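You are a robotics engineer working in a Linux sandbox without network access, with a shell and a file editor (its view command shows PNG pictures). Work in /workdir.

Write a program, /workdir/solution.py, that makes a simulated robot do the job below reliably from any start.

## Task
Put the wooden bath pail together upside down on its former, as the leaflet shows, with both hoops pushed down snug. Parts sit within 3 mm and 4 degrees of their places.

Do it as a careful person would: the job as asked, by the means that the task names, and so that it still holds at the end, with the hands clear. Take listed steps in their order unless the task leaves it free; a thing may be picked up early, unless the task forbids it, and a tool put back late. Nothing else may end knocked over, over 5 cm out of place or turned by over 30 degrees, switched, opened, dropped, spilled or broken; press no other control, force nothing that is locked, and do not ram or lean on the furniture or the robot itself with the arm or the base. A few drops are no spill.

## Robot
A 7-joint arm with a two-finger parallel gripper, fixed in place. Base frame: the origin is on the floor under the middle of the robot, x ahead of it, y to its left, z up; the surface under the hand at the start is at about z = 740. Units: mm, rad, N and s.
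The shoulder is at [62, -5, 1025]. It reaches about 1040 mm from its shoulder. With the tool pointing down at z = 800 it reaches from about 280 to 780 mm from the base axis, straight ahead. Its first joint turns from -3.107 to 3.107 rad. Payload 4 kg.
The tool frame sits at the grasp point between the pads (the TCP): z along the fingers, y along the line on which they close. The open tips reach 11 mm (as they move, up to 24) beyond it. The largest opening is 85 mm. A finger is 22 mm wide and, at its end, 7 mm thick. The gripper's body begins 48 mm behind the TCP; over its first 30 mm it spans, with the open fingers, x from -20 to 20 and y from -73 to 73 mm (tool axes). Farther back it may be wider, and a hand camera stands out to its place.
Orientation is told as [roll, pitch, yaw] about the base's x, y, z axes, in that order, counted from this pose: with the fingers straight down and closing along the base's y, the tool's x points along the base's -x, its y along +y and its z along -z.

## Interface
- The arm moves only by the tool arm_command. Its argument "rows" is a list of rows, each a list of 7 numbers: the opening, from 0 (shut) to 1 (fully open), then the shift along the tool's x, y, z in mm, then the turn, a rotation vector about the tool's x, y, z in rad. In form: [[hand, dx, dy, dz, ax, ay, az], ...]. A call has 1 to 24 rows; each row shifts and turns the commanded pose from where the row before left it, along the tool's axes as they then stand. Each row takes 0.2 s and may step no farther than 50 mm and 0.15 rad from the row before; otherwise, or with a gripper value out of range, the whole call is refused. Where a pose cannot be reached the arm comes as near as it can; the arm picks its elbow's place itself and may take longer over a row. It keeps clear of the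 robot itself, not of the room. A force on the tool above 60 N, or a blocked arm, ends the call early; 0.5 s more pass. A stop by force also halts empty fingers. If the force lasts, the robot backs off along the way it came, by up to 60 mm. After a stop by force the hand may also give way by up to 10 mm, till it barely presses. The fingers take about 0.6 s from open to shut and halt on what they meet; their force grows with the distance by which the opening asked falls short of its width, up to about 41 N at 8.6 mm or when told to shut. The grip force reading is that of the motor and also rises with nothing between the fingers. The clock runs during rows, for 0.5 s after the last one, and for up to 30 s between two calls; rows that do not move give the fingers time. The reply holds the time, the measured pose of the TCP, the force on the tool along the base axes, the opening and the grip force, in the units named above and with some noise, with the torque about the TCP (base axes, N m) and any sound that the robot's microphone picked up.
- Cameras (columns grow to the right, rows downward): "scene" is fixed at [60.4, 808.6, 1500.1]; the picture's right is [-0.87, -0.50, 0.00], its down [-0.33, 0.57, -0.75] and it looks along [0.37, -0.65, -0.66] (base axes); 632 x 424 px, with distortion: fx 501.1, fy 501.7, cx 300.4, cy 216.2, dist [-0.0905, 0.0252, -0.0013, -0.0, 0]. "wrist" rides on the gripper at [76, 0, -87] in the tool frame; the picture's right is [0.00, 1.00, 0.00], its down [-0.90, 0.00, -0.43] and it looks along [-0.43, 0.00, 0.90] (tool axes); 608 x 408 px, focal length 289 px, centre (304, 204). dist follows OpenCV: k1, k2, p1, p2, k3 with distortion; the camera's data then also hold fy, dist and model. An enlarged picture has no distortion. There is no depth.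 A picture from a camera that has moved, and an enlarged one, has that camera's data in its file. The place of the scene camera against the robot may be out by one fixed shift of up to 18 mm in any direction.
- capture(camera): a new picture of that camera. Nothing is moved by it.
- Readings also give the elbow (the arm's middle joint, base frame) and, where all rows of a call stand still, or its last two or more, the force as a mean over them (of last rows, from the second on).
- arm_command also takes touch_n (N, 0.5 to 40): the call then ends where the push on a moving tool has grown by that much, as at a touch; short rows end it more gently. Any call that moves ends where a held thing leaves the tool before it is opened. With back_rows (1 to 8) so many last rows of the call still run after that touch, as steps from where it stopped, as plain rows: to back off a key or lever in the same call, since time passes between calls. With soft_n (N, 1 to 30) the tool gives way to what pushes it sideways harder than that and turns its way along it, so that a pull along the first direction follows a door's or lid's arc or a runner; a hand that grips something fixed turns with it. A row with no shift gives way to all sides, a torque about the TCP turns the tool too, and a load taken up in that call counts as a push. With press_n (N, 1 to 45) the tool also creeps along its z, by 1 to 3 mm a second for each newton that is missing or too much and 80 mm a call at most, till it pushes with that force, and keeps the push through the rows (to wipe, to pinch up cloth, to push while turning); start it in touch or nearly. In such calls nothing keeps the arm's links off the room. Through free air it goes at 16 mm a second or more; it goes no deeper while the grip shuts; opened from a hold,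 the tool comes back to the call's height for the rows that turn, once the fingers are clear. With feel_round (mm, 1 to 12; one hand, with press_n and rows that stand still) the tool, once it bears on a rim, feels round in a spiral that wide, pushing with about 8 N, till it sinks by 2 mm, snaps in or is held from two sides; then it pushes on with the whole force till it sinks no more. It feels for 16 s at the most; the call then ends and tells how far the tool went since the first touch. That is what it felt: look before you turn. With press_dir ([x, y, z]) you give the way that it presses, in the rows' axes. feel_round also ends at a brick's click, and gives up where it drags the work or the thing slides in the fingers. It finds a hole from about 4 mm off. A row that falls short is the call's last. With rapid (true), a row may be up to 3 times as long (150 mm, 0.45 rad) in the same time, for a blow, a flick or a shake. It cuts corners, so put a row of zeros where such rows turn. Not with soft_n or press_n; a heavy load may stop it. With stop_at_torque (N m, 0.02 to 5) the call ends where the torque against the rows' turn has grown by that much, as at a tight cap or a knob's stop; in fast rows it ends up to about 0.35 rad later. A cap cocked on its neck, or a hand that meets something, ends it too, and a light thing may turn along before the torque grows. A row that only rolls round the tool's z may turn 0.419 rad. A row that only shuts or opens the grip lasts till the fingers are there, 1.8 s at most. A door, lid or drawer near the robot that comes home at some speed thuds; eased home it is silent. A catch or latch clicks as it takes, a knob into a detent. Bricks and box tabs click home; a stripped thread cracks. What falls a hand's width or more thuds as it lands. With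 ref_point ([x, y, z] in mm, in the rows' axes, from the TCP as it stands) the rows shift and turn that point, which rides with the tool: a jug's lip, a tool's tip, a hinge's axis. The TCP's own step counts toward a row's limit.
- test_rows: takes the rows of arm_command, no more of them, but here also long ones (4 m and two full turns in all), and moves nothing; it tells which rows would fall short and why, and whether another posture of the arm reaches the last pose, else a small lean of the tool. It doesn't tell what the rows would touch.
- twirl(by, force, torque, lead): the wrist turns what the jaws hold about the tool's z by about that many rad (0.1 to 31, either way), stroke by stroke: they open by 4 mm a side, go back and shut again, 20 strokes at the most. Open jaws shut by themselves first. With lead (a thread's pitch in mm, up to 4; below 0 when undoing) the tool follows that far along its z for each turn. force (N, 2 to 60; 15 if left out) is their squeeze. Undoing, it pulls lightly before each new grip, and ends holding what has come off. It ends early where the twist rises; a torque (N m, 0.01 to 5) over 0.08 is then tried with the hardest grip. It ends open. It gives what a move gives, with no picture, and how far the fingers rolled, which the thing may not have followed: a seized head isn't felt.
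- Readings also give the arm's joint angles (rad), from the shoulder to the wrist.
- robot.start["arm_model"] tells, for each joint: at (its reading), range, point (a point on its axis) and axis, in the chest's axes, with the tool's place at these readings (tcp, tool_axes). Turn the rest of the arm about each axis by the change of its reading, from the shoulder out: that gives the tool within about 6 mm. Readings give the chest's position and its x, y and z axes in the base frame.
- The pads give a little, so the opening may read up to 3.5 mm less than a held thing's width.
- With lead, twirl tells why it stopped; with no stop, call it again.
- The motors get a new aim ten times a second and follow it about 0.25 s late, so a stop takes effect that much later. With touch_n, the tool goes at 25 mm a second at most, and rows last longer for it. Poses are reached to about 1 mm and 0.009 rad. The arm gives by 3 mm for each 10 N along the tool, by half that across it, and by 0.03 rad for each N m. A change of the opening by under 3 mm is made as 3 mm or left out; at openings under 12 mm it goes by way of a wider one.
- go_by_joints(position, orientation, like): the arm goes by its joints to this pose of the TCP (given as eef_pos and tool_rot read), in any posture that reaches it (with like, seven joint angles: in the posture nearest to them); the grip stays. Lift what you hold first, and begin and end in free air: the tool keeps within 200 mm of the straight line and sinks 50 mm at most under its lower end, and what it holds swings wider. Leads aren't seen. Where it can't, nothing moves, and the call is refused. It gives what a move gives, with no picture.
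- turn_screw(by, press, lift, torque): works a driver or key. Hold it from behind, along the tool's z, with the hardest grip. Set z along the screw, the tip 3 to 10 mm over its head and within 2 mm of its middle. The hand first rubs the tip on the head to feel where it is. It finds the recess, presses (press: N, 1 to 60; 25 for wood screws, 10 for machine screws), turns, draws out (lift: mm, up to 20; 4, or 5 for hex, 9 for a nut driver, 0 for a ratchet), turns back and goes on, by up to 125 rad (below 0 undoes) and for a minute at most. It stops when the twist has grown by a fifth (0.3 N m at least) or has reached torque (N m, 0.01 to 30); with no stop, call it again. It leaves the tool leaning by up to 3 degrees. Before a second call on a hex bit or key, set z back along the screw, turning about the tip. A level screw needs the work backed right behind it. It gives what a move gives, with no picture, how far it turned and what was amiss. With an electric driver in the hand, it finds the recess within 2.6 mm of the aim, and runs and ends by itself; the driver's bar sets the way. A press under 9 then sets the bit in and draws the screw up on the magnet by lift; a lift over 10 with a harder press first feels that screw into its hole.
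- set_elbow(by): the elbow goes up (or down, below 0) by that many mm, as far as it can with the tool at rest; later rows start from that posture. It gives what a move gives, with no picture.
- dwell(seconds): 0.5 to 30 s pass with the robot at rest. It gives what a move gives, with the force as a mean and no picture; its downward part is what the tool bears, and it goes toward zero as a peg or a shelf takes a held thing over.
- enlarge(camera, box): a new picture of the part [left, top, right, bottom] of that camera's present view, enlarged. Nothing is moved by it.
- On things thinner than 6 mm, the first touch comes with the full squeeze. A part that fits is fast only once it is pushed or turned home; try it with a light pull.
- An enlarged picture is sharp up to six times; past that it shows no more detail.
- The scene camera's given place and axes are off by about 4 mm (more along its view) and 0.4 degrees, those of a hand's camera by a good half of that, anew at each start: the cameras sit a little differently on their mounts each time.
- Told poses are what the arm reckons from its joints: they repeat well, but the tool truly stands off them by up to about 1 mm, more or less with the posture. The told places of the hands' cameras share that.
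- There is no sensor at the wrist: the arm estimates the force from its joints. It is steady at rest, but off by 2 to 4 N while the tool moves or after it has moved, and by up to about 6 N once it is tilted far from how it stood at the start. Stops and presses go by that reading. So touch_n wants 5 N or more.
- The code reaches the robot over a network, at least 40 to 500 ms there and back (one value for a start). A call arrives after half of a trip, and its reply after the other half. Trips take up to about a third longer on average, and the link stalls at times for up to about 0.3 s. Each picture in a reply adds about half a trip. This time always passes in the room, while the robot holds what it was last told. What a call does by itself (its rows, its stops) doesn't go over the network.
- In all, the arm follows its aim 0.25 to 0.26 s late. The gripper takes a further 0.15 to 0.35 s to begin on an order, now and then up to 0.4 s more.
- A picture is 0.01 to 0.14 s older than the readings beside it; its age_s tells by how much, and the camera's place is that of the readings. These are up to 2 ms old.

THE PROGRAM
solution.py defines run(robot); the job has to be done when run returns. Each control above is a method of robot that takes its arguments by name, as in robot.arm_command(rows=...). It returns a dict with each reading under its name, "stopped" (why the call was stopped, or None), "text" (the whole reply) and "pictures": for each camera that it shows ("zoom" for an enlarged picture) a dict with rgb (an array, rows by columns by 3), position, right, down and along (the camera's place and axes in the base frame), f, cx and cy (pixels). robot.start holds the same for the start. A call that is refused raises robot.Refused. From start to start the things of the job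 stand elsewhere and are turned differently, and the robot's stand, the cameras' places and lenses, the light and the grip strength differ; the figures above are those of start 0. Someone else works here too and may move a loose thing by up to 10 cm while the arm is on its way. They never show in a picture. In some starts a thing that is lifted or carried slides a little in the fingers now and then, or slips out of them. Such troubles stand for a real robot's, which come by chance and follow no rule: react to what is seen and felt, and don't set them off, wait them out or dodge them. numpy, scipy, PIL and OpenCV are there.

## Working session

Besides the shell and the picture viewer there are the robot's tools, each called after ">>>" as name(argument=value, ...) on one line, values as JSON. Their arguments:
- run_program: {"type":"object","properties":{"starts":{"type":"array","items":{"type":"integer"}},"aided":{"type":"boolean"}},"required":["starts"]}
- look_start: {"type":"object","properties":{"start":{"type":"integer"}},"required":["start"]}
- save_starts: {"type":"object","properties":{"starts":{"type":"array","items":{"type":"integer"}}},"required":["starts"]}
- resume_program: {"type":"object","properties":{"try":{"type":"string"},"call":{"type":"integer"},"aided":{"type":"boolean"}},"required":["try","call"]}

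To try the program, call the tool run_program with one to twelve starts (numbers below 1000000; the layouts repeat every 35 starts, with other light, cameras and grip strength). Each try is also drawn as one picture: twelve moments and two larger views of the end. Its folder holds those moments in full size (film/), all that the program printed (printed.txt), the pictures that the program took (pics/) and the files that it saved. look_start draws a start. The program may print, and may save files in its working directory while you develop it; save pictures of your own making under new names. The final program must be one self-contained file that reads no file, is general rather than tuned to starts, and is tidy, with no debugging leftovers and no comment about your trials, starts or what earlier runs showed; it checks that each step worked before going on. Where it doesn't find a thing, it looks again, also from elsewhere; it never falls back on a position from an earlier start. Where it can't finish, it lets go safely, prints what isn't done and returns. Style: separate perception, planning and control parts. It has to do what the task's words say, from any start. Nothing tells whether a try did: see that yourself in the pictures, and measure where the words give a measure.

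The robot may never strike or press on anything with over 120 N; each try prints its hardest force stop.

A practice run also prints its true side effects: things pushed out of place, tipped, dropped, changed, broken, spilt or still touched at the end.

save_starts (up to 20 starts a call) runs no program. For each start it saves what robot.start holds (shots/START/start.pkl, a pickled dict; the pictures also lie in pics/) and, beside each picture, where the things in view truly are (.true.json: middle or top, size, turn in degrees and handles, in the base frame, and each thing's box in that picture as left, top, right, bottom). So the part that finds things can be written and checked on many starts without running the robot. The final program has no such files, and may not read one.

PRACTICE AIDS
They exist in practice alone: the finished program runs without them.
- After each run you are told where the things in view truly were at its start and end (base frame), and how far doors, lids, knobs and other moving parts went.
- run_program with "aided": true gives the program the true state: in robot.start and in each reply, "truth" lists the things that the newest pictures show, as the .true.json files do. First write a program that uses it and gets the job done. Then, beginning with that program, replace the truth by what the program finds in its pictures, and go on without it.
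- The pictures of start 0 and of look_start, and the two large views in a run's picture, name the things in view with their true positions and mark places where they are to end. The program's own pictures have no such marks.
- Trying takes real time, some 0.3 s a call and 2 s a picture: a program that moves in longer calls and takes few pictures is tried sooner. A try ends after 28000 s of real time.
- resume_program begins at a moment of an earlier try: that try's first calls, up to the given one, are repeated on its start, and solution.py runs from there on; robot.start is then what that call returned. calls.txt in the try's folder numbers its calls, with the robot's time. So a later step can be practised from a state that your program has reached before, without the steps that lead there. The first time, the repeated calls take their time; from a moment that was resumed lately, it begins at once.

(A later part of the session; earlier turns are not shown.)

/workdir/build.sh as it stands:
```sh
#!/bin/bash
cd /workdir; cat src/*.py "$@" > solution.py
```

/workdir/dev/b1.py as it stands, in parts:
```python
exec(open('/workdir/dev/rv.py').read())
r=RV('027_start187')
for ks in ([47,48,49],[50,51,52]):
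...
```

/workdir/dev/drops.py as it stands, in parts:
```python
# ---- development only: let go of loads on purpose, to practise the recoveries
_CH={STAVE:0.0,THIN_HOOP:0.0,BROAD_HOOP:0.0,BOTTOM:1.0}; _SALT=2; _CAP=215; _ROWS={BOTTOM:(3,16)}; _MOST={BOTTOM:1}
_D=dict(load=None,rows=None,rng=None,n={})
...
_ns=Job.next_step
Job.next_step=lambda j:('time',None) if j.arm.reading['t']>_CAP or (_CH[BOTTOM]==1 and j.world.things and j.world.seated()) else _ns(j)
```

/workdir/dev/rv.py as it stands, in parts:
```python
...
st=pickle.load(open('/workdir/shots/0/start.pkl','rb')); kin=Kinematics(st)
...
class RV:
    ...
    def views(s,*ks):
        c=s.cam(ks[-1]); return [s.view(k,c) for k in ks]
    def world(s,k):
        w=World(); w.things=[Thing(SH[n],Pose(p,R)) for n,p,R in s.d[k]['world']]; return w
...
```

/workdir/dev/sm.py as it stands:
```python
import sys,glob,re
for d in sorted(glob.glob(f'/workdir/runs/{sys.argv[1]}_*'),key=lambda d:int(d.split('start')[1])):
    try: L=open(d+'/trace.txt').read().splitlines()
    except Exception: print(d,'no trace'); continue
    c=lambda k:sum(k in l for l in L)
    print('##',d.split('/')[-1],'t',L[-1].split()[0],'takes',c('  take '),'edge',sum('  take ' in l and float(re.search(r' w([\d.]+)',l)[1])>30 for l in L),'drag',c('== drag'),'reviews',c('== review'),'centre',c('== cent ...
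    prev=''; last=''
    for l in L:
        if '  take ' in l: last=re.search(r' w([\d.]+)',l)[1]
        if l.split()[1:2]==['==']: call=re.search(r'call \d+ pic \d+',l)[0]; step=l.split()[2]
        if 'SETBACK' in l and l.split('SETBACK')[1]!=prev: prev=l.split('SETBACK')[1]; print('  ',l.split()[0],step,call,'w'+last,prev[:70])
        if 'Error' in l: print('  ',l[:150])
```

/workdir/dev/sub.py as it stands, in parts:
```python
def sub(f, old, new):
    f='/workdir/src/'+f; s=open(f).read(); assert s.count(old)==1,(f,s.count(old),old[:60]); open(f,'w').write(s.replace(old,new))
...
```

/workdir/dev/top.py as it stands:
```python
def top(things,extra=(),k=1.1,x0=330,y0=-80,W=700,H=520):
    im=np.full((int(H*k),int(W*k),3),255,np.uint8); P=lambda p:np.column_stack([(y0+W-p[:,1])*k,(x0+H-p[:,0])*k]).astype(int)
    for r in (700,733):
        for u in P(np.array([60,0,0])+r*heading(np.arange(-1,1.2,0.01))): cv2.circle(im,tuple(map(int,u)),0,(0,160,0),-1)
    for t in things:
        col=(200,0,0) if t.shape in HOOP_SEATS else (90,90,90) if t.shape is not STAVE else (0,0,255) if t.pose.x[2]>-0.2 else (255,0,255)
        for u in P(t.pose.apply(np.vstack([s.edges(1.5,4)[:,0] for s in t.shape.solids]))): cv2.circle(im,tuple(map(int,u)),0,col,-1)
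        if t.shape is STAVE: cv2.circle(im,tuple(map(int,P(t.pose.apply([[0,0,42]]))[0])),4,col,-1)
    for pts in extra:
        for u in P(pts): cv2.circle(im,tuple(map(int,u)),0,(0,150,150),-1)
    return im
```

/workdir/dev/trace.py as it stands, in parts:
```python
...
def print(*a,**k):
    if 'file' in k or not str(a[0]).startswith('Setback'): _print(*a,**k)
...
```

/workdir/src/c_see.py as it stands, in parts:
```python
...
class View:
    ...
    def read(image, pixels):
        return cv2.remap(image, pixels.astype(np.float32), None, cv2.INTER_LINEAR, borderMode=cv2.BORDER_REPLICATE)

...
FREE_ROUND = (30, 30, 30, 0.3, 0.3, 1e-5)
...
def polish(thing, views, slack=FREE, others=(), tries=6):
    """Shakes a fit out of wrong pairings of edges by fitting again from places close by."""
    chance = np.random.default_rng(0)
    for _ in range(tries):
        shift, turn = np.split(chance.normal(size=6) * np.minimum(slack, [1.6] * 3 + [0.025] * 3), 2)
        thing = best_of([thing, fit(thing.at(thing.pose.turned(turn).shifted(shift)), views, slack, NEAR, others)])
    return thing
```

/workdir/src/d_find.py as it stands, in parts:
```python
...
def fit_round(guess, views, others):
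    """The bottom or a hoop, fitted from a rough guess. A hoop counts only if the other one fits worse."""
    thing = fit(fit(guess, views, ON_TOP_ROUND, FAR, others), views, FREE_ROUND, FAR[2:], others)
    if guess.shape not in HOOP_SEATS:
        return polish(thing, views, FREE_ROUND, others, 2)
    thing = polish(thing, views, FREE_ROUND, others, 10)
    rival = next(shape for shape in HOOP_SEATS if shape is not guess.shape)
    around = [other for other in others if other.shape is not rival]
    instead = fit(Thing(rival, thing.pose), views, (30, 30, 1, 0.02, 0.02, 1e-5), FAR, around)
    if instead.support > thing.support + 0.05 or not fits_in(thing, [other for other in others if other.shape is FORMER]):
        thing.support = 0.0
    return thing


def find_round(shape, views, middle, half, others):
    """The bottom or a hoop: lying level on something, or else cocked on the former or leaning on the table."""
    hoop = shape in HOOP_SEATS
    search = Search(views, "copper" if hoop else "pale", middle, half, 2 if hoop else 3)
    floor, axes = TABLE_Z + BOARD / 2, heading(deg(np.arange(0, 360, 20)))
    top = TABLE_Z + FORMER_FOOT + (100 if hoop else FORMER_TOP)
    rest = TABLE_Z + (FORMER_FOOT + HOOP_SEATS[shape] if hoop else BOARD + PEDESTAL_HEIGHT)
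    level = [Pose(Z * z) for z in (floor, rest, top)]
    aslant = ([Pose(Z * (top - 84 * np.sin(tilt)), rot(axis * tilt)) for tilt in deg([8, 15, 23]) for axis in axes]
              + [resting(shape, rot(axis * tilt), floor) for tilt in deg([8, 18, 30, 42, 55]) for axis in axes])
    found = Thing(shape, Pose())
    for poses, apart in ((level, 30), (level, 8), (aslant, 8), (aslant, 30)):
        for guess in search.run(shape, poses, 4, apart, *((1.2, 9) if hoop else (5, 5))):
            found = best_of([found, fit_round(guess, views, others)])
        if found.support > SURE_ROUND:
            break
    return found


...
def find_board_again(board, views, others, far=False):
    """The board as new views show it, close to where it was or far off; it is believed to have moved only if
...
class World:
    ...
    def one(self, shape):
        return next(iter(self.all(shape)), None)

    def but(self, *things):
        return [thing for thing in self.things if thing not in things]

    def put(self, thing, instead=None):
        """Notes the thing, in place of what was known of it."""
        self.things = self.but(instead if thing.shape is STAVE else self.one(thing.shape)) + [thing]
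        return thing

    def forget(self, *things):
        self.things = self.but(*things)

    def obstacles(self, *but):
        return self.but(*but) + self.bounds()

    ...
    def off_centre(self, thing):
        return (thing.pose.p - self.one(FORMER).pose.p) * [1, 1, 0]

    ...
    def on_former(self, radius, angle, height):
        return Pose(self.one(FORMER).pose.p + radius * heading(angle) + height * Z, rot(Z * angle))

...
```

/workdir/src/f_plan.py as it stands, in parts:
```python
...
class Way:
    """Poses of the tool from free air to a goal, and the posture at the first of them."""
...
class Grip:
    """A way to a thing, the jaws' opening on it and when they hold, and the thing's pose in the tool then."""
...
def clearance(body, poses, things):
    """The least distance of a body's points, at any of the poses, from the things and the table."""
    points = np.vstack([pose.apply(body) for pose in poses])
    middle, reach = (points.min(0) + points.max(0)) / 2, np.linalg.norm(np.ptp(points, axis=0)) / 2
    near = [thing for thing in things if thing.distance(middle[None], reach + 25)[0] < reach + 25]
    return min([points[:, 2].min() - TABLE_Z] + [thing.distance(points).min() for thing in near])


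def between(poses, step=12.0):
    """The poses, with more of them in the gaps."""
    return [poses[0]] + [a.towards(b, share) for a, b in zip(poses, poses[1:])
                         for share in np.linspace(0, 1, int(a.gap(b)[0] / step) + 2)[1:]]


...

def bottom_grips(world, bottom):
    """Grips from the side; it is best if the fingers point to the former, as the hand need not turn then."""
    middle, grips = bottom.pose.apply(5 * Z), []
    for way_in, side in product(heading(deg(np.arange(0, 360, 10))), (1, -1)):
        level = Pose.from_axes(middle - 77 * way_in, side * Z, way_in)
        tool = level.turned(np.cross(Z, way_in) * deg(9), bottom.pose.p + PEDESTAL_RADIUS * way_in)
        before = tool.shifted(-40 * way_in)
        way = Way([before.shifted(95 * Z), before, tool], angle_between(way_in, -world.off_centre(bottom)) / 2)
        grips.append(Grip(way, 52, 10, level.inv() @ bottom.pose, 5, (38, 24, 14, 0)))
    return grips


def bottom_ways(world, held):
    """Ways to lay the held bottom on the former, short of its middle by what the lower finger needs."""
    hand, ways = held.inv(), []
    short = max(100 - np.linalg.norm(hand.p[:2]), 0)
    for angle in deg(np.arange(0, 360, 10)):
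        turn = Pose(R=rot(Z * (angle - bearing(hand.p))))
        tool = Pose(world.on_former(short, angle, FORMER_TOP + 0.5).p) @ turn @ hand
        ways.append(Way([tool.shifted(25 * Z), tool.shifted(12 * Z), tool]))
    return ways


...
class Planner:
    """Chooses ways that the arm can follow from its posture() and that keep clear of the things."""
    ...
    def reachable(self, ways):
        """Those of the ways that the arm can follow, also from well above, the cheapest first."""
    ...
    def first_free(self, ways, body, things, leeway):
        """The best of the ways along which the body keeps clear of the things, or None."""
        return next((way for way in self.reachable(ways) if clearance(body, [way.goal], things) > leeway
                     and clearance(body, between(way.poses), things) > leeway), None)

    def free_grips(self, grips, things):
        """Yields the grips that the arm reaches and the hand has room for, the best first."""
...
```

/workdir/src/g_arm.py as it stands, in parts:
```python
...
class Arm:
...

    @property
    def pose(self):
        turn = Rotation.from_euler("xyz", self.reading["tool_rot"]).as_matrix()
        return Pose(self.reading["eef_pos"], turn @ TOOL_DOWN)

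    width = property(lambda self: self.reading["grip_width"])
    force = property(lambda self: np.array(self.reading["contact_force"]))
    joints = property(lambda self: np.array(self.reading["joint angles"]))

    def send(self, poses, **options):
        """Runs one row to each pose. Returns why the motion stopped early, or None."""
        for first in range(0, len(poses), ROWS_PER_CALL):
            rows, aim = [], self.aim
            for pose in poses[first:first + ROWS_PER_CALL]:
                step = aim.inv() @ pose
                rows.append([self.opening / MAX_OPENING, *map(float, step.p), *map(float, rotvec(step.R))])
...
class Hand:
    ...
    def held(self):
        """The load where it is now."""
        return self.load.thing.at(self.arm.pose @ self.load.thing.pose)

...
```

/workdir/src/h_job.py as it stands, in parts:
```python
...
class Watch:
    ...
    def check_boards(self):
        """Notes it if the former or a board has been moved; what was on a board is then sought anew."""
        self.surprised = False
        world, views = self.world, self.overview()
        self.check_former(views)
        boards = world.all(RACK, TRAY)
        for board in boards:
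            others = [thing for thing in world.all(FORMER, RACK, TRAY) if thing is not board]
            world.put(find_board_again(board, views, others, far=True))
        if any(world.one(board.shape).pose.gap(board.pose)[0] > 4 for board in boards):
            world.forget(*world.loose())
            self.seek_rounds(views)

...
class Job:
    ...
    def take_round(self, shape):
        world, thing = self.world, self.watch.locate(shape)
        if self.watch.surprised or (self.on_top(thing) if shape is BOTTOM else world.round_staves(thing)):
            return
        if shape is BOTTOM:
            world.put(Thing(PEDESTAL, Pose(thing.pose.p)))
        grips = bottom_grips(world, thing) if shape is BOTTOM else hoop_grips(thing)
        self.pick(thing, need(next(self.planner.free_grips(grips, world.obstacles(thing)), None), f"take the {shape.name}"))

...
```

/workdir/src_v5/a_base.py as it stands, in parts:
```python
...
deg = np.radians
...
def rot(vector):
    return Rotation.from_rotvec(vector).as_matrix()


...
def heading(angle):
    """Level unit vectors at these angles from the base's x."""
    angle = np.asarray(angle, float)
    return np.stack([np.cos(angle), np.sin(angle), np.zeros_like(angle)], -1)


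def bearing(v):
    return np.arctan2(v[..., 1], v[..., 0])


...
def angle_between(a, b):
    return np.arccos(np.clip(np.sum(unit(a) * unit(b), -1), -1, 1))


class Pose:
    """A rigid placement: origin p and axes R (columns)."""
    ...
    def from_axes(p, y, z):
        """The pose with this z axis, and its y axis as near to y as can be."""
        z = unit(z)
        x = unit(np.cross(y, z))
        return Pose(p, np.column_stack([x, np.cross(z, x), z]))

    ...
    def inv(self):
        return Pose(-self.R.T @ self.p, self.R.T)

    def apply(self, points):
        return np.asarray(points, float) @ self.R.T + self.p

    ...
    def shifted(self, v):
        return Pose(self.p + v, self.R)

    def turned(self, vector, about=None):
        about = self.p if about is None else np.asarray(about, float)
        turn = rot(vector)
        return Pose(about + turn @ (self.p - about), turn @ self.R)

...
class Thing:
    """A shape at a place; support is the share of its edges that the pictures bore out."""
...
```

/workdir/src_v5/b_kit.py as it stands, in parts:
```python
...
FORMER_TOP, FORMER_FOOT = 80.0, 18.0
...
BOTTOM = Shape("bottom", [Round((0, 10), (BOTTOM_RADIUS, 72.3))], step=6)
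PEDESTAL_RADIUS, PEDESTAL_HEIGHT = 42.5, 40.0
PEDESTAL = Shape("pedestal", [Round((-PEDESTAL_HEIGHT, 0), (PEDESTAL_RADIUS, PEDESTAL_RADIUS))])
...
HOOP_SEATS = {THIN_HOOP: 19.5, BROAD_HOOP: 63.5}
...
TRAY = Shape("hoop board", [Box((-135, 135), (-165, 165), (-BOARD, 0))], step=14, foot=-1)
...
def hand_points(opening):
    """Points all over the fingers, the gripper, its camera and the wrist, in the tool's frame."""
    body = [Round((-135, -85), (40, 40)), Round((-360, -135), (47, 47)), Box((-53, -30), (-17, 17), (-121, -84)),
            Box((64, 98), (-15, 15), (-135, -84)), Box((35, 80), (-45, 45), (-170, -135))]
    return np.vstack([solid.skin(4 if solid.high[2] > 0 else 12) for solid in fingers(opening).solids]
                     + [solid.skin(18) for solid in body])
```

```bash
cd /workdir && cat > /tmp/e.py <<'E'
exec(open('/workdir/dev/sub.py').read())
sub('d_find.py','''    if guess.shape not in HOOP_SEATS:
        return polish(thing, views, FREE_ROUND, others, 2)
    thing = polish(thing, views, FREE_ROUND, others, 10)
''','''    thing = polish(thing, views, FREE_ROUND, others, 10)
    if guess.shape not in HOOP_SEATS:
        return thing
''')
sub('d_find.py','deg([8, 18, 30, 42, 55])','deg([8, 18, 30, 42, 54, 64, 73])')
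between('f_plan.py','def bottom_grips','def bottom_ways','''def bottom_grips(world, bottom):
    """Grips on the rim; slanted fingers tip the bottom up as they shut. It is best if they point to the former,
    as the hand need not turn then."""
    face, grips = bottom.pose.z, []
    for way_in, slant, side in product(heading(deg(np.arange(0, 360, 10))) @ bottom.pose.R.T, (9, 0, 16), (1, -1)):
        flush = Pose.from_axes(bottom.pose.apply(5 * Z) - 77 * way_in, side * face, way_in)
        tool = flush.turned(np.cross(face, way_in) * deg(slant), bottom.pose.p + PEDESTAL_RADIUS * way_in)
        before = tool.shifted(-40 * way_in)
        way = Way([before.shifted(95 * Z), before, tool],
                  angle_between(way_in, -world.off_centre(bottom)) / 2 + 2 * (slant != 9))
        opening = max(4 * slant + 16, 38)
        grips.append(Grip(way, opening, 10, flush.inv() @ bottom.pose, 4, (*range(opening - 14, 20, -14), 14, 0)))
    return grips


''')
sub('h_job.py','''        if shape is BOTTOM:
            world.put(Thing(PEDESTAL, Pose(thing.pose.p)))
''','''        if shape is BOTTOM and not world.one(PEDESTAL):
            world.put(Thing(PEDESTAL, Pose(thing.pose.p)))
''')
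E
cat dev/sub.py; python3 /tmp/e.py; sed -n '/^def bottom_grips/,/^def centring/p' src/f_plan.py; cat dev/ds.py | head -20; cat > dev/b2.py <<'E'
exec(open('/workdir/dev/rv.py').read())
for run,ks,k0 in (('187',[47,48,49],26),('172',[28,29,30],16),('189',[28,29,30],16)):
    r=RV('027_start'+run)
    V=r.views(*ks); w=r.world(ks[-1]); b=w.one(BOTTOM); 
    w.put(r.world(k0).one(PEDESTAL)); o=w.but(b)
    t=fit_round(b,V,o); print(run,t.pose.p.round(1),np.degrees(angle_between(t.pose.z,Z)).round(1),t.pose.z.round(2),t.support, w.one(PEDESTAL).pose.p.round())
    w.put(t)
    P=Planner(kin,w,lambda:np.array(st['joint angles']))
    for g in islice(P.free_grips(bottom_grips(w,t),w.obstacles(t)),5):
        print('  ',g.opening,g.closing,g.way.goal.p.round(),g.way.goal.z.round(2),round(g.way.cost,2), P.first_free(bottom_ways(w,g.held),hand_points(22),w.obstacles(t),0.3) is not None)
E
python3 dev/b2.py
```

```text
def sub(f, old, new):
    f='/workdir/src/'+f; s=open(f).read(); assert s.count(old)==1,(f,s.count(old),old[:60]); open(f,'w').write(s.replace(old,new))
def between(f, a, b, new):
    f='/workdir/src/'+f; s=open(f).read(); assert s.count(a)==1,(f,a); i=s.index(a); j=s.index(b,i+1); open(f,'w').write(s[:i]+new+s[j:])
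def bottom_grips(world, bottom):
    """Grips on the rim; slanted fingers tip the bottom up as they shut. It is best if they point to the former,
    as the hand need not turn then."""
    face, grips = bottom.pose.z, []
    for way_in, slant, side in product(heading(deg(np.arange(0, 360, 10))) @ bottom.pose.R.T, (9, 0, 16), (1, -1)):
        flush = Pose.from_axes(bottom.pose.apply(5 * Z) - 77 * way_in, side * face, way_in)
        tool = flush.turned(np.cross(face, way_in) * deg(slant), bottom.pose.p + PEDESTAL_RADIUS * way_in)
        before = tool.shifted(-40 * way_in)
        way = Way([before.shifted(95 * Z), before, tool],
                  angle_between(way_in, -world.off_centre(bottom)) / 2 + 2 * (slant != 9))
        opening = max(4 * slant + 16, 38)
        grips.append(Grip(way, opening, 10, flush.inv() @ bottom.pose, 4, (*range(opening - 14, 20, -14), 14, 0)))
    return grips


def bottom_ways(world, held):
    """Ways to lay the held bottom on the former, short of its middle by what the lower finger needs."""
    hand, ways = held.inv(), []
    short = max(100 - np.linalg.norm(hand.p[:2]), 0)
    for angle in deg(np.arange(0, 360, 10)):
        turn = Pose(R=rot(Z * (angle - bearing(hand.p))))
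        tool = Pose(world.on_former(short, angle, FORMER_TOP + 0.5).p) @ turn @ hand
        ways.append(Way([tool.shifted(25 * Z), tool.shifted(12 * Z), tool]))
    return ways


def centring_ways(world, bottom):
import sys,glob,pickle,time; sys.path.insert(0,'/workdir/dev')
from show import *
exec(''.join(open(f).read() for f in sorted(glob.glob('/workdir/src/*.py'))))
np.set_printoptions(suppress=True,linewidth=170,precision=2)
def raw(start,name='d1.pkl'):
    d=pickle.load(open(sorted(glob.glob(f'/workdir/runs/*_start{start}/{name}'))[-1],'rb'))
    for v in d['views']: v['pic']['rgb']=cv2.imdecode(v['pic']['rgb'],1)
    return d
STARTS=[3,5,9,25,10,18,20,21,26,27,29,33,15,19]
class DS:
    def __init__(s,start,name='d1.pkl'):
        d=raw(start,name); s.truth=d['truth']; v0=d['views'][0]
        s.cam=Camera(dict(v0['pic'],f=289.4,cx=304,cy=204),Pose(v0['p'],v0['R'])); s.cam.told=Pose(*d['told'])
        s.views=[]
        for v in d['views']:
            w=View(v['pic'],s.cam,v['w']); w.tag=v['tag']; s.views.append(w)
    def V(s,*tags): return [v for v in s.views if v.tag in tags]
    def T(s,n): return [t for t in s.truth if n in t['name']]
    def C(s,n): return np.array(s.T(n)[0]['centre'],float)
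def draw(view,things,k=2,others=(),crop=True,pad=30):
187 [584.5  28.  805.1] 59.1 [-0.06 -0.86  0.51] 0.34101854678550697 [ 516. -129.  787.]
   52 (38, 24, 14, 0) [576.  46. 881.] [ 0.1  -0.38 -0.92] 1.09 True
   52 (38, 24, 14, 0) [563.  46. 878.] [ 0.27 -0.37 -0.89] 1.11 True
   52 (38, 24, 14, 0) [589.  46. 881.] [-0.07 -0.37 -0.93] 1.12 True
   52 (38, 24, 14, 0) [602.  44. 880.] [-0.24 -0.35 -0.91] 1.2 True
   52 (38, 24, 14, 0) [602.  44. 880.] [-0.24 -0.35 -0.91] 1.45 True
172 [ 507.8 -212.1  780.5] 13.8 [0.05 0.23 0.97] 0.8133185516897579 [ 492. -273.  786.]
   52 (38, 24, 14, 0) [ 439. -231.  813.] [ 0.92  0.29 -0.28] 1.25 True
   52 (38, 24, 14, 0) [ 439. -231.  813.] [ 0.92  0.29 -0.28] 1.33 True
   80 (66, 52, 38, 24, 14, 0) [ 443. -226.  826.] [ 0.89  0.25 -0.39] 3.32 True
   80 (66, 52, 38, 24, 14, 0) [ 443. -226.  826.] [ 0.89  0.25 -0.39] 3.43 True
189 [484.3 -60.8 767.8] 21.5 [0.13 0.34 0.93] 0.8850926043332132 [ 452. -141.  786.]
```

```bash
cd /workdir && cat > dev/b2.py <<'E'
exec(open('/workdir/dev/rv.py').read())
r=RV('027_start187')
for ks in ([34,35,36,37],[41,42,43],[44,45,46]):
    V=r.views(*ks); w=r.world(ks[-1]); w.forget(w.one(BOTTOM))
    t=find_round(BOTTOM,V,np.array([580.,80]),np.array([280,560.]),w.things); print(t.pose.p.round(1),np.degrees(angle_between(t.pose.z,Z)).round(1),t.support)
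for run,ks,k0 in (('189',[28,29,30],16),):
    r=RV('027_start'+run)
    V=r.views(*ks); w=r.world(ks[-1]); b=w.one(BOTTOM); 
    w.put(r.world(k0).one(PEDESTAL)); o=w.but(b)
    t=fit_round(b,V,o); w.put(t)
    P=Planner(kin,w,lambda:np.array(st['joint angles']))
    G=bottom_grips(w,t); ok=P.reachable([g.way for g in G])
    for g in G:
        c={x.shape.name:round(clearance(hand_points(g.opening),[g.way.goal],[x]),1) for x in w.obstacles(t)}
        m=min(c,key=c.get)
        if c[m]>-6: print(g.opening,g.way.goal.p.round(),g.way.goal.z.round(2),g.way in ok,m,c[m])
E
python3 dev/b2.py
```

```text
[668.2 641.8 813.5] 45.3 0.9248877264509321
[583.1  24.6 806.1] 64.2 0.7059369757727033
[ 309.6 -476.8  756.5] 18.0 0.27532335664672036
52 [418. -75. 807.] [ 0.9   0.24 -0.38] False robot 8.0
52 [418. -75. 807.] [ 0.9   0.24 -0.38] False robot 7.6
38 [414. -82. 791.] [ 0.93  0.3  -0.23] False hoop board -2.5
38 [414. -82. 791.] [ 0.93  0.3  -0.23] False hoop board -2.5
52 [424. -86. 811.] [ 0.82  0.39 -0.42] False pedestal 0.1
52 [424. -86. 811.] [ 0.82  0.39 -0.42] False pedestal 0.1
38 [419. -93. 794.] [ 0.85  0.45 -0.28] False pedestal -2.2
38 [419. -93. 794.] [ 0.85  0.45 -0.28] False pedestal -2.2
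80 [429. -80. 823.] [ 0.78  0.33 -0.53] False pedestal 0.4
80 [429. -80. 823.] [ 0.78  0.33 -0.53] False pedestal 0.4
80 [ 455. -105.  829.] [ 0.43  0.67 -0.6 ] True pedestal -5.6
80 [ 455. -105.  829.] [ 0.43  0.67 -0.6 ] True pedestal -5.6
80 [ 466. -110.  829.] [ 0.28  0.74 -0.61] True pedestal -4.7
80 [ 466. -110.  829.] [ 0.28  0.74 -0.61] True pedestal -4.7
80 [ 478. -113.  829.] [ 0.11  0.79 -0.6 ] True pedestal -5.5
80 [ 478. -113.  829.] [ 0.11  0.79 -0.6 ] True pedestal -5.5
80 [ 503. -114.  826.] [-0.22  0.8  -0.56] False pedestal -4.3
80 [ 503. -114.  826.] [-0.22  0.8  -0.56] False pedestal -4.3
52 [ 514. -119.  811.] [-0.37  0.83 -0.42] False pedestal 4.0
52 [ 514. -119.  811.] [-0.37  0.83 -0.42] False pedestal 4.0
38 [ 512. -128.  794.] [-0.36  0.89 -0.28] False hoop board -0.8
38 [ 512. -128.  794.] [-0.36  0.89 -0.28] False hoop board -0.8
80 [ 514. -111.  823.] [-0.38  0.76 -0.53] False pedestal 4.9
80 [ 514. -111.  823.] [-0.38  0.76 -0.53] False pedestal 4.9
52 [ 526. -114.  808.] [-0.52  0.76 -0.38] False broad hoop 8.9
52 [ 526. -114.  808.] [-0.52  0.76 -0.38] False broad hoop 8.9
38 [ 524. -123.  791.] [-0.51  0.83 -0.24] False hoop board -3.0
38 [ 524. -123.  791.] [-0.51  0.83 -0.24] False hoop board -3.0
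80 [ 525. -107.  820.] [-0.53  0.7  -0.48] False pedestal 17.2
80 [ 525. -107.  820.] [-0.53  0.7  -0.48] False pedestal 17.2
52 [ 536. -108.  804.] [-0.66  0.67 -0.33] False broad hoop 1.7
52 [ 536. -108.  804.] [-0.66  0.67 -0.33] False broad hoop 1.7
80 [ 535. -100.  816.] [-0.66  0.61 -0.43] False hoop board 16.6
80 [ 535. -100.  816.] [-0.66  0.61 -0.43] False hoop board 16.6
52 [545. -99. 799.] [-0.78  0.56 -0.27] False broad hoop -0.8
52 [545. -99. 799.] [-0.78  0.56 -0.27] False background -1.5
80 [544. -92. 812.] [-0.78  0.5  -0.38] False background -3.9
80 [544. -92. 812.] [-0.78  0.5  -0.38] False background -3.0
```

```bash
cd /workdir && cat > /tmp/e.py <<'E'
exec(open('/workdir/dev/sub.py').read())
between('f_plan.py','def bottom_grips','def centring_ways','''def bottom_grips(world, bottom):
    """Grips on the rim; slanted fingers tip the bottom up as they shut. It is best if they point to the former,
    as the hand need not turn then."""
    face, grips = bottom.pose.z, []
    radii = heading(deg(np.arange(0, 360, 10))) @ bottom.pose.R.T
    for inward, slant, swing, side in product(radii, (9, 16), (0, 25, -25), (1, -1)):
        way_in = rot(face * deg(swing)) @ inward
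        flush = Pose.from_axes(bottom.pose.apply(5 * Z) - 60 * inward - 17 * way_in, side * face, way_in)
        tool = flush.turned(np.cross(face, way_in) * deg(slant), bottom.pose.p + PEDESTAL_RADIUS * way_in)
        before = tool.shifted(-40 * way_in)
        cost = angle_between(inward, -world.off_centre(bottom)) / 2 + (slant - 9) / 3 + abs(swing) / 10
        opening = 4 * slant + 16
        grips.append(Grip(Way([before.shifted(95 * Z), before, tool], cost), opening, 10, flush.inv() @ bottom.pose,
                          4, (*range(opening - 14, 20, -14), 14, 0)))
    return grips


def bottom_ways(world, held):
    """Ways to lay the held bottom on the former, short of its middle by what the lower finger needs."""
    hand, ways = held.inv(), []
    short = max(100 - np.linalg.norm(hand.p[:2]), 0)
    for angle, more in product(deg(np.arange(0, 360, 10)), (0, 4)):
        turn = Pose(R=rot(Z * (angle - bearing(hand.p))))
        tool = Pose(world.on_former(short + more, angle, FORMER_TOP + 0.5).p) @ turn @ hand
        ways.append(Way([tool.shifted(25 * Z), tool.shifted(12 * Z), tool], more))
    return ways


''')
E
python3 /tmp/e.py; cat > dev/b2.py <<'E'
exec(open('/workdir/dev/rv.py').read())
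for run,ks,k0 in (('187',[50,51,52],26),('172',[28,29,30],16),('189',[28,29,30],16),('171',[13,14,15],16),('176',[16,17,18],19)):
    r=RV('027_start'+run)
    V=r.views(*ks); w=r.world(ks[-1]); b=w.one(BOTTOM); 
    w.put(r.world(k0).one(PEDESTAL)); o=w.but(b)
    t=fit_round(b,V,o); print(run,t.pose.p.round(1),np.degrees(angle_between(t.pose.z,Z)).round(1),t.pose.z.round(2),t.support, w.one(PEDESTAL).pose.p.round())
    w.put(t); t0=time.time()
    P=Planner(kin,w,lambda:np.array(st['joint angles']))
    for g in islice(P.free_grips(bottom_grips(w,t),w.obstacles(t)),3):
        way=P.first_free(bottom_ways(w,g.held),hand_points(22),w.obstacles(t),0.3)
        print('  ',g.opening,g.closing,g.way.goal.p.round(),g.way.goal.z.round(2),round(g.way.cost,2), way and round(way.cost,1),round(time.time()-t0,1))
E
python3 dev/b2.py
```

```text
187 [582.1  28.5 804.6] 59.2 [-0.08 -0.86  0.51] 0.31644666276294836 [ 516. -129.  787.]
   52 (38, 24, 14, 0) [571.  47. 880.] [ 0.14 -0.38 -0.92] 1.09 0.2 0.2
   52 (38, 24, 14, 0) [584.  46. 881.] [-0.03 -0.37 -0.93] 1.1 0.2 0.2
   52 (38, 24, 14, 0) [558.  46. 877.] [ 0.31 -0.37 -0.88] 1.11 0.2 0.3
172 [ 507.8 -212.1  780.5] 13.8 [0.05 0.23 0.97] 0.8133185516897579 [ 492. -273.  786.]
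   52 (38, 24, 14, 0) [ 439. -231.  813.] [ 0.92  0.29 -0.28] 1.25 0.3 0.2
   52 (38, 24, 14, 0) [ 439. -231.  813.] [ 0.92  0.29 -0.28] 1.33 0.6 0.2
   52 (38, 24, 14, 0) [ 438. -225.  811.] [ 0.8   0.51 -0.33] 3.52 4.3 0.4
189 [484.3 -60.8 767.8] 21.5 [0.13 0.34 0.93] 0.8850926043332132 [ 452. -141.  786.]
   80 (66, 52, 38, 24, 14, 0) [ 521. -108.  819.] [-0.13  0.81 -0.58] 5.49 4.2 0.3
   80 (66, 52, 38, 24, 14, 0) [ 521. -108.  819.] [-0.13  0.81 -0.58] 5.91 4.6 0.4
   80 (66, 52, 38, 24, 14, 0) [426. -73. 819.] [ 0.63  0.52 -0.57] 6.21 4.5 0.5
171 [ 569.4 -282.5  786.9] 0.2 [-0.  0.  1.] 0.8755746443180157 [ 569. -282.  787.]
   52 (38, 24, 14, 0) [ 512. -330.  811.] [ 0.76  0.63 -0.16] 0.76 0.3 0.2
   52 (38, 24, 14, 0) [ 505. -320.  811.] [ 0.86  0.49 -0.16] 0.91 0.3 0.2
   52 (38, 24, 14, 0) [ 512. -330.  811.] [ 0.76  0.63 -0.16] 0.99 0.6 0.3
176 [462.2 -74.4 786.8] 0.5 [ 0.01 -0.    1.  ] 0.7896645149914836 [462. -74. 787.]
   52 (38, 24, 14, 0) [ 437. -145.  810.] [ 0.34  0.93 -0.16] 0.46 0.2 0.2
   52 (38, 24, 14, 0) [ 425. -139.  810.] [ 0.49  0.86 -0.16] 0.57 0.2 0.2
   52 (38, 24, 14, 0) [ 414. -132.  811.] [ 0.63  0.76 -0.16] 0.68 0.2 0.3
```

```bash
cd /workdir && cat > /tmp/e.py <<'E'
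exec(open('/workdir/dev/sub.py').read())
sub('h_job.py','''            world.put(find_board_again(board, views, others, far=True))
''','''            seen = world.put(find_board_again(board, views, others, far=True))
            if board.shape is TRAY and (pedestal := world.one(PEDESTAL)):
                pedestal.pose = pedestal.pose.shifted(seen.pose.p - board.pose.p)
''')
E
python3 /tmp/e.py; sed -i 's/_CAP=215/_CAP=330/' dev/drops.py; sed -i 's/(_CH\[BOTTOM\]==1 and j.world.things and j.world.seated())/(_CH[BOTTOM]==1 and j.world.one(BOTTOM) and j.world.radius(j.world.one(BOTTOM))<1.2)/' dev/drops.py; ./build.sh dev/trace.py dev/drops.py; python3 -c "import solution"
```

```text
(no output)
```

>>> run_program(starts=[172,187,189,191,193,198], aided=true)

```text
start 172: the program ran to its end; ended at 227 s after 111 calls; force stops 0; side effects: none; picture: runs/028_start172/film.png
truly, at the start (base frame, mm): pail former middle [550.0, -46.0, 789.0], turned -91.0 degrees; pail bottom middle [492.0, -272.0, 791.0], turned -95.0 degrees; pail stave middle [417.0, 384.0, 796.0], turned -180.0 degrees; pail stave middle [417.0, 321.0, 796.0], turned -180.0 degrees; pail stave middle [417.0, 258.0, 796.0], turned -180.0 degrees; pail stave middle [417.0, 195.0, 796.0], turned -180.0 degrees; pail stave middle [417.0, 132.0, 796.0], turned -180.0 degrees; pail stave middle [477.0, 384.0, 796.0], turned -180.0 degrees; pail stave middle [477.0, 321.0, 796.0], turned -180.0 degrees; pail stave middle [477.0, 258.0, 796.0], turned -180.0 degrees; pail stave middle [562.0, 351.0, 752.0], turned 98.0 degrees; pail stave middle [477.0, 132.0, 796.0], turned -180.0 degrees; thin copper hoop middle [619.0, 218.0, 752.0], turned -90.0 degrees; broad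 copper hoop middle [663.0, -382.0, 756.0], turned -16.0 degrees; stave rack middle [553.0, 258.0, 758.0], turned -90.0 degrees
truly, at the end (base frame, mm): pail former middle [550.0, -46.0, 789.0], turned -91.0 degrees; pail bottom middle [550.0, -47.0, 843.0], turned -71.0 degrees; pail stave middle [417.0, 384.0, 796.0], turned -180.0 degrees; pail stave middle [417.0, 321.0, 796.0], turned -180.0 degrees; pail stave middle [417.0, 258.0, 796.0], turned -180.0 degrees; pail stave middle [417.0, 195.0, 796.0], turned -180.0 degrees; pail stave middle [417.0, 132.0, 796.0], turned -180.0 degrees; pail stave middle [477.0, 384.0, 796.0], turned -180.0 degrees; pail stave middle [477.0, 321.0, 796.0], turned -180.0 degrees; pail stave middle [477.0, 258.0, 796.0], turned -180.0 degrees; pail stave middle [562.0, 351.0, 752.0], turned 98.0 degrees; pail stave middle [477.0, 132.0, 796.0], turned -180.0 degrees; thin copper hoop middle [619.0, 218.0, 752.0], turned -90.0 degrees; broad copper hoop middle [663.0, -382.0, 756.0], turned -16.0 degrees; hoop board middle [572.0, -324.0, 763.0], turned -95.0 degrees
Not done: time and what comes after.
t 227 calls 111 pics 41 cpu 20

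start 187: the program ran to its end; ended at 267 s after 130 calls; force stops 0; side effects: none; picture: runs/028_start187/film.png
truly, at the start (base frame, mm): pail former middle [598.0, 112.0, 789.0], turned -93.0 degrees; pail bottom middle [516.0, -129.0, 791.0], turned -87.0 degrees; pail stave middle [449.0, 531.0, 796.0], turned -178.0 degrees; pail stave middle [451.0, 468.0, 796.0], turned -178.0 degrees; pail stave middle [453.0, 405.0, 796.0], turned -178.0 degrees; pail stave middle [455.0, 342.0, 796.0], turned -178.0 degrees; pail stave middle [457.0, 279.0, 796.0], turned -178.0 degrees; pail stave middle [509.0, 533.0, 796.0], turned -178.0 degrees; pail stave middle [511.0, 470.0, 796.0], turned -178.0 degrees; pail stave middle [513.0, 407.0, 796.0], turned -178.0 degrees; pail stave middle [515.0, 344.0, 796.0], turned -178.0 degrees; pail stave middle [517.0, 281.0, 796.0], turned -178.0 degrees; thin copper hoop middle [704.0, 413.0, 752.0], turned 148.0 degrees; broad copper hoop middle [721.0, -227.0, 756.0], turned -150.0 degrees
truly, at the end (base frame, mm): pail former middle [598.0, 112.0, 789.0], turned -93.0 degrees; pail bottom middle [598.0, 113.0, 843.0], turned -78.0 degrees; pail stave middle [449.0, 531.0, 796.0], turned -178.0 degrees; pail stave middle [451.0, 468.0, 796.0], turned -178.0 degrees; pail stave middle [453.0, 405.0, 796.0], turned -178.0 degrees; pail stave middle [455.0, 342.0, 796.0], turned -178.0 degrees; pail stave middle [457.0, 279.0, 796.0], turned -178.0 degrees; pail stave middle [509.0, 533.0, 796.0], turned -178.0 degrees; pail stave middle [511.0, 470.0, 796.0], turned -178.0 degrees; pail stave middle [513.0, 407.0, 796.0], turned -178.0 degrees; pail stave middle [515.0, 344.0, 796.0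], turned -178.0 degrees; pail stave middle [517.0, 281.0, 796.0], turned -178.0 degrees; thin copper hoop middle [704.0, 413.0, 752.0], turned 148.0 degrees; broad copper hoop middle [721.0, -227.0, 756.0], turned -150.0 degrees; hoop board middle [603.0, -169.0, 763.0], turned -87.0 degrees; stave rack middle [589.0, 410.0, 758.0], turned -88.0 degrees
Not done: time and what comes after.
t 267 calls 130 pics 55 cpu 36

start 189: the program ran to its end; ended at 217 s after 113 calls; force stops 0; side effects: none; picture: runs/028_start189/film.png
truly, at the start (base frame, mm): pail former middle [517.0, 111.0, 789.0], turned -97.0 degrees; pail bottom middle [452.0, -141.0, 791.0], turned -97.0 degrees; pail stave middle [361.0, 536.0, 796.0], turned -172.0 degrees; pail stave middle [369.0, 473.0, 796.0], turned -172.0 degrees; pail stave middle [377.0, 411.0, 796.0], turned -172.0 degrees; pail stave middle [385.0, 348.0, 796.0], turned -172.0 degrees; pail stave middle [394.0, 286.0, 796.0], turned -172.0 degrees; pail stave middle [420.0, 544.0, 796.0], turned -172.0 degrees; pail stave middle [428.0, 481.0, 796.0], turned -172.0 degrees; pail stave middle [437.0, 419.0, 796.0], turned -172.0 degrees; pail stave middle [445.0, 356.0, 796.0], turned -172.0 degrees; pail stave middle [453.0, 294.0, 796.0], turned -172.0 degrees; thin copper hoop middle [601.0, 424.0, 752.0], turned -24.0 degrees; broad copper hoop middle [648.0, -251.0, 756.0], turned -30.0 degrees
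truly, at the end (base frame, mm): pail former middle [517.0, 111.0, 789.0], turned -97.0 degrees; pail bottom middle [517.0, 112.0, 843.0], turned -96.0 degrees; pail stave middle [361.0, 536.0, 796.0], turned -172.0 degrees; pail stave middle [369.0, 473.0, 796.0], turned -172.0 degrees; pail stave middle [377.0, 411.0, 796.0], turned -172.0 degrees; pail stave middle [385.0, 348.0, 796.0], turned -172.0 degrees; pail stave middle [394.0, 286.0, 796.0], turned -172.0 degrees; pail stave middle [420.0, 544.0, 796.0], turned -172.0 degrees; pail stave middle [428.0, 481.0, 796.0], turned -172.0 degrees; pail stave middle [437.0, 419.0, 796.0], turned -172.0 degrees; pail stave middle [445.0, 356.0, 796.0], turned -172.0 degrees; pail stave middle [453.0, 294.0, 796.0], turned -172.0 degrees; thin copper hoop middle [601.0, 424.0, 752.0], turned -24.0 degrees; broad copper hoop middle [648.0, -251.0, 756.0], turned -30.0 degrees; hoop board middle [530.0, -196.0, 763.0], turned -97.0 degrees
Not done: time and what comes after.
t 217 calls 113 pics 41 cpu 17

start 191: the program ran to its end; ended at 227 s after 121 calls; force stops 0; side effects: none; picture: runs/028_start191/film.png
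truly, at the start (base frame, mm): pail former middle [670.0, 15.0, 789.0], turned -84.0 degrees; pail bottom middle [568.0, -220.0, 791.0], turned -95.0 degrees; pail stave middle [509.0, 435.0, 796.0], turned 180.0 degrees; pail stave middle [509.0, 372.0, 796.0], turned 180.0 degrees; pail stave middle [659.0, 469.0, 749.0], turned 128.0 degrees; pail stave middle [508.0, 246.0, 796.0], turned 180.0 degrees; pail stave middle [508.0, 183.0, 796.0], turned 180.0 degrees; pail stave middle [569.0, 435.0, 796.0], turned 180.0 degrees; pail stave middle [569.0, 372.0, 796.0], turned 180.0 degrees; pail stave middle [569.0, 309.0, 796.0], turned 180.0 degrees; pail stave middle [568.0, 246.0, 796.0], turned 180.0 degrees; pail stave middle [568.0, 183.0, 796.0], turned 180.0 degrees; thin copper hoop middle [732.0, 355.0, 752.0], turned 89.0 degrees; broad copper hoop middle [751.0, -357.0, 756.0], turned -13.0 degrees
truly, at the end (base frame, mm): pail former middle [670.0, 15.0, 789.0], turned -84.0 degrees; pail bottom middle [670.0, 15.0, 843.0], turned -76.0 degrees; pail stave middle [509.0, 435.0, 796.0], turned 180.0 degrees; pail stave middle [509.0, 372.0, 796.0], turned 180.0 degrees; pail stave middle [659.0, 469.0, 749.0], turned 128.0 degrees; pail stave middle [508.0, 246.0, 796.0], turned 180.0 degrees; pail stave middle [508.0, 183.0, 796.0], turned 180.0 degrees; pail stave middle [569.0, 435.0, 796.0], turned 180.0 degrees; pail stave middle [569.0, 372.0, 796.0], turned 180.0 degrees; pail stave middle [569.0, 309.0, 796.0], turned 180.0 degrees; pail stave middle [568.0, 246.0, 796.0], turned 180.0 degrees; pail stave middle [568.0, 183.0, 796.0], turned 180.0 degrees; thin copper hoop middle [732.0, 355.0, 752.0], turned 89.0 degrees; broad copper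 hoop middle [751.0, -357.0, 756.0], turned -13.0 degrees; stave rack middle [645.0, 308.0, 758.0], turned -90.0 degrees; hoop board middle [649.0, -272.0, 763.0], turned -95.0 degrees
Not done: time and what comes after.
t 227 calls 121 pics 45 cpu 19

start 193: the program ran to its end; ended at 220 s after 110 calls; force stops 0; side effects: none; picture: runs/028_start193/film.png
truly, at the start (base frame, mm): pail former middle [524.0, 19.0, 789.0], turned 172.0 degrees; pail bottom middle [526.0, -215.0, 791.0], turned -91.0 degrees; pail stave middle [469.0, 436.0, 796.0], turned 180.0 degrees; pail stave middle [469.0, 373.0, 796.0], turned 180.0 degrees; pail stave middle [469.0, 310.0, 796.0], turned 180.0 degrees; pail stave middle [469.0, 247.0, 796.0], turned 180.0 degrees; pail stave middle [620.0, 477.0, 751.0], turned -84.0 degrees; pail stave middle [529.0, 436.0, 796.0], turned 180.0 degrees; pail stave middle [529.0, 373.0, 796.0], turned 180.0 degrees; pail stave middle [529.0, 310.0, 796.0], turned 180.0 degrees; pail stave middle [529.0, 247.0, 796.0], turned 180.0 degrees; pail stave middle [529.0, 184.0, 796.0], turned 180.0 degrees; thin copper hoop middle [678.0, 306.0, 752.0], turned 20.0 degrees; broad copper hoop middle [718.0, -230.0, 756.0], turned -105.0 degrees; stave rack middle [605.0, 310.0, 758.0], turned -90.0 degrees
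truly, at the end (base frame, mm): pail former middle [524.0, 19.0, 789.0], turned 172.0 degrees; pail bottom middle [523.0, 19.0, 843.0], turned -62.0 degrees; pail stave middle [469.0, 436.0, 796.0], turned 180.0 degrees; pail stave middle [469.0, 373.0, 796.0], turned 180.0 degrees; pail stave middle [469.0, 310.0, 796.0], turned 180.0 degrees; pail stave middle [469.0, 247.0, 796.0], turned 180.0 degrees; pail stave middle [620.0, 477.0, 751.0], turned -84.0 degrees; pail stave middle [529.0, 436.0, 796.0], turned 180.0 degrees; pail stave middle [529.0, 373.0, 796.0], turned 180.0 degrees; pail stave middle [529.0, 310.0, 796.0], turned 180.0 degrees; pail stave middle [529.0, 247.0, 796.0], turned 180.0 degrees; pail stave middle [529.0, 184.0, 796.0], turned 180.0 degrees; thin copper hoop middle [678.0, 306.0, 752.0], turned 20.0 degrees; broad copper hoop middle [718.0, -230.0, 756.0], turned -105.0 degrees; hoop board middle [610.0, -262.0, 763.0], turned -91.0 degrees; stave rack middle [605.0, 310.0, 758.0], turned -90.0 degrees
Not done: time and what comes after.
t 220 calls 110 pics 41 cpu 21

start 198: the program ran to its end; ended at 346 s after 132 calls; force stops 0; side effects: none; picture: runs/028_start198/film.png
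truly, at the start (base frame, mm): pail former middle [555.0, 61.0, 789.0], turned -92.0 degrees; pail bottom middle [486.0, -236.0, 791.0], turned -92.0 degrees; pail stave middle [412.0, 492.0, 796.0], turned -175.0 degrees; pail stave middle [417.0, 429.0, 796.0], turned -175.0 degrees; pail stave middle [422.0, 366.0, 796.0], turned -175.0 degrees; pail stave middle [427.0, 303.0, 796.0], turned -175.0 degrees; pail stave middle [432.0, 241.0, 796.0], turned -175.0 degrees; pail stave middle [471.0, 497.0, 796.0], turned -175.0 degrees; pail stave middle [542.0, 492.0, 752.0], turned -96.0 degrees; pail stave middle [482.0, 371.0, 796.0], turned -175.0 degrees; pail stave middle [487.0, 308.0, 796.0], turned -175.0 degrees; pail stave middle [492.0, 246.0, 796.0], turned -175.0 degrees; thin copper hoop middle [663.0, 341.0, 752.0], turned 103.0 degrees; broad copper hoop middle [646.0, -256.0, 756.0], turned -91.0 degrees; stave rack middle [557.0, 377.0, 758.0], turned -85.0 degrees
truly, at the end (base frame, mm): pail former middle [547.0, 87.0, 789.0], turned -104.0 degrees; pail bottom middle [523.0, -75.0, 757.0], turned -71.0 degrees; pail stave middle [412.0, 492.0, 796.0], turned -175.0 degrees; pail stave middle [417.0, 429.0, 796.0], turned -175.0 degrees; pail stave middle [422.0, 366.0, 796.0], turned -175.0 degrees; pail stave middle [427.0, 303.0, 796.0], turned -175.0 degrees; pail stave middle [432.0, 241.0, 796.0], turned -175.0 degrees; pail stave middle [542.0, 492.0, 752.0], turned -96.0 degrees; pail stave middle [482.0, 371.0, 796.0], turned -175.0 degrees; pail stave middle [487.0, 308.0, 796.0], turned -175.0 degrees; pail stave middle [492.0, 246.0, 796.0], turned -175.0 degrees; thin copper hoop middle [663.0, 341.0, 752.0], turned 103.0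 degrees; broad copper hoop middle [646.0, -256.0, 756.0], turned -91.0 degrees; stave rack middle [557.0, 377.0, 758.0], turned -85.0 degrees; hoop board middle [570.0, -284.0, 763.0], turned -92.0 degrees
Not done: time and what comes after.
t 346 calls 132 pics 46 cpu 38
```

```bash
cd /workdir && python3 dev/sm.py 028; sed -n '/== take_round/,$p' runs/028_start198/trace.txt | cut -c1-200 | head -50
```

```text
## 028_start172 t 225 takes 2 edge 0 drag 0 reviews 2 centre 1 joints 0
   102 lay_bottom call 45 pic 17 w10.0  the bottom slipped out of the fingers
## 028_start187 t 265 takes 1 edge 0 drag 0 reviews 2 centre 1 joints 0
   188 lay_bottom call 87 pic 37 w10.0  the bottom slipped out of the fingers
## 028_start189 t 216 takes 2 edge 0 drag 0 reviews 2 centre 1 joints 0
   93 lay_bottom call 45 pic 17 w10.0  the bottom slipped out of the fingers
## 028_start191 t 226 takes 2 edge 0 drag 0 reviews 2 centre 2 joints 0
   95 lay_bottom call 43 pic 17 w10.0  the bottom slipped out of the fingers
## 028_start193 t 218 takes 2 edge 0 drag 0 reviews 2 centre 1 joints 0
   96 lay_bottom call 43 pic 17 w10.0  the bottom slipped out of the fingers
## 028_start198 t 342 takes 2 edge 0 drag 0 reviews 2 centre 0 joints 0
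   210 lay_bottom call 75 pic 31 w10.0  the bottom slipped out of the fingers
   311 lay_bottom call 116 pic 46 w10.0  fell short
157 == take_round call 59 pic 27 cpu34
157 == locate call 59 pic 27 cpu34
180   put bottom[ 486.2 -236.7  786.5] t0.1 s0.78 |e[ 0.2 -0.7  0.5] t0 y-92
180   put pedestal[ 486.2 -236.7  786.5] t0.0 s0.00
180    set_elbow [0.44, 0.3, 1.15, 1.96, -0.37, 0.8, -1.72] -> [0.326, 0.257, 0.988, 1.96, -0.271, 0.777, -1.82]
189   confirm bottom[ 485.9 -237.3  786.4] t0.1 s0.78 |e[-0.1 -1.3  0.4] t0 y-92 d [-0.3 -0.5 -0.1]
189   take open52 w10.0 cost0.7 z [ 63.  76. -16.] at [-49.5 -59.    5. ]
196   ease None [ 0.4 -0.2 -0.2] F [-1.4  0.   2.9]
207   holding 10.0 10.0
207 == lay_bottom call 75 pic 31 cpu34
207   DROP bottom [492.5, -163.2, 864.6] 380
210   SETBACK the bottom slipped out of the fingers
210 == recover call 76 pic 31 cpu34
212 == check_boards call 77 pic 31 cpu34
212 == overview call 77 pic 31 cpu34
229   former d[0.1 0.8] s0.56
229   put hoop board[ 569.6 -283.7  746. ] t0.0 s0.52
229   put rack[557.7 376.5 746. ] t0.0 s0.39
229 == review call 85 pic 35 cpu36
246 == take_round call 91 pic 38 cpu36
246 == locate call 91 pic 38 cpu36
246 == overview call 91 pic 38 cpu36
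262   put bottom[534.2 -79.  771.4] t18.7 s0.58 |e[-0.3  1.5  0.1] t25 y-78
277   put bottom[534.3 -79.6 771.8] t25.0 s0.77 |e[0.  0.3 0.3] t25 y-78
284   confirm bottom[534.  -79.7 771.8] t25.1 s0.77 |e[-0.3  0.2  0.4] t25 y-78 d [-0.3 -0.1  0. ]
284   take open80 w10.0 cost6.3 z [ 42. -68. -60.] at [-53.1  54.    5. ]
289   ease None [0.2 0.1 0.2] F [-0.7 -1.1  0.7]
305   holding 10.4 10.0
305 == lay_bottom call 116 pic 46 cpu37
311   SETBACK fell short
311 == recover call 118 pic 46 cpu37
312 == lay_bottom call 119 pic 46 cpu37
315   SETBACK fell short
315 == recover call 121 pic 46 cpu37
317 == lay_bottom call 122 pic 46 cpu37
320   SETBACK fell short
320 == recover call 124 pic 46 cpu38
321 == put_back call 125 pic 46 cpu38
330   ease None [ 0.5 -0.9  2. ] F [-1.2 -3.6  5.4]
330   put bottom[534.3 -80.6 774.4] t25.8 s0.77 |e[-0.  -0.8  2.9] t25 y-78
342   SETBACK fell short
342 == recover call 130 pic 46 cpu38
```

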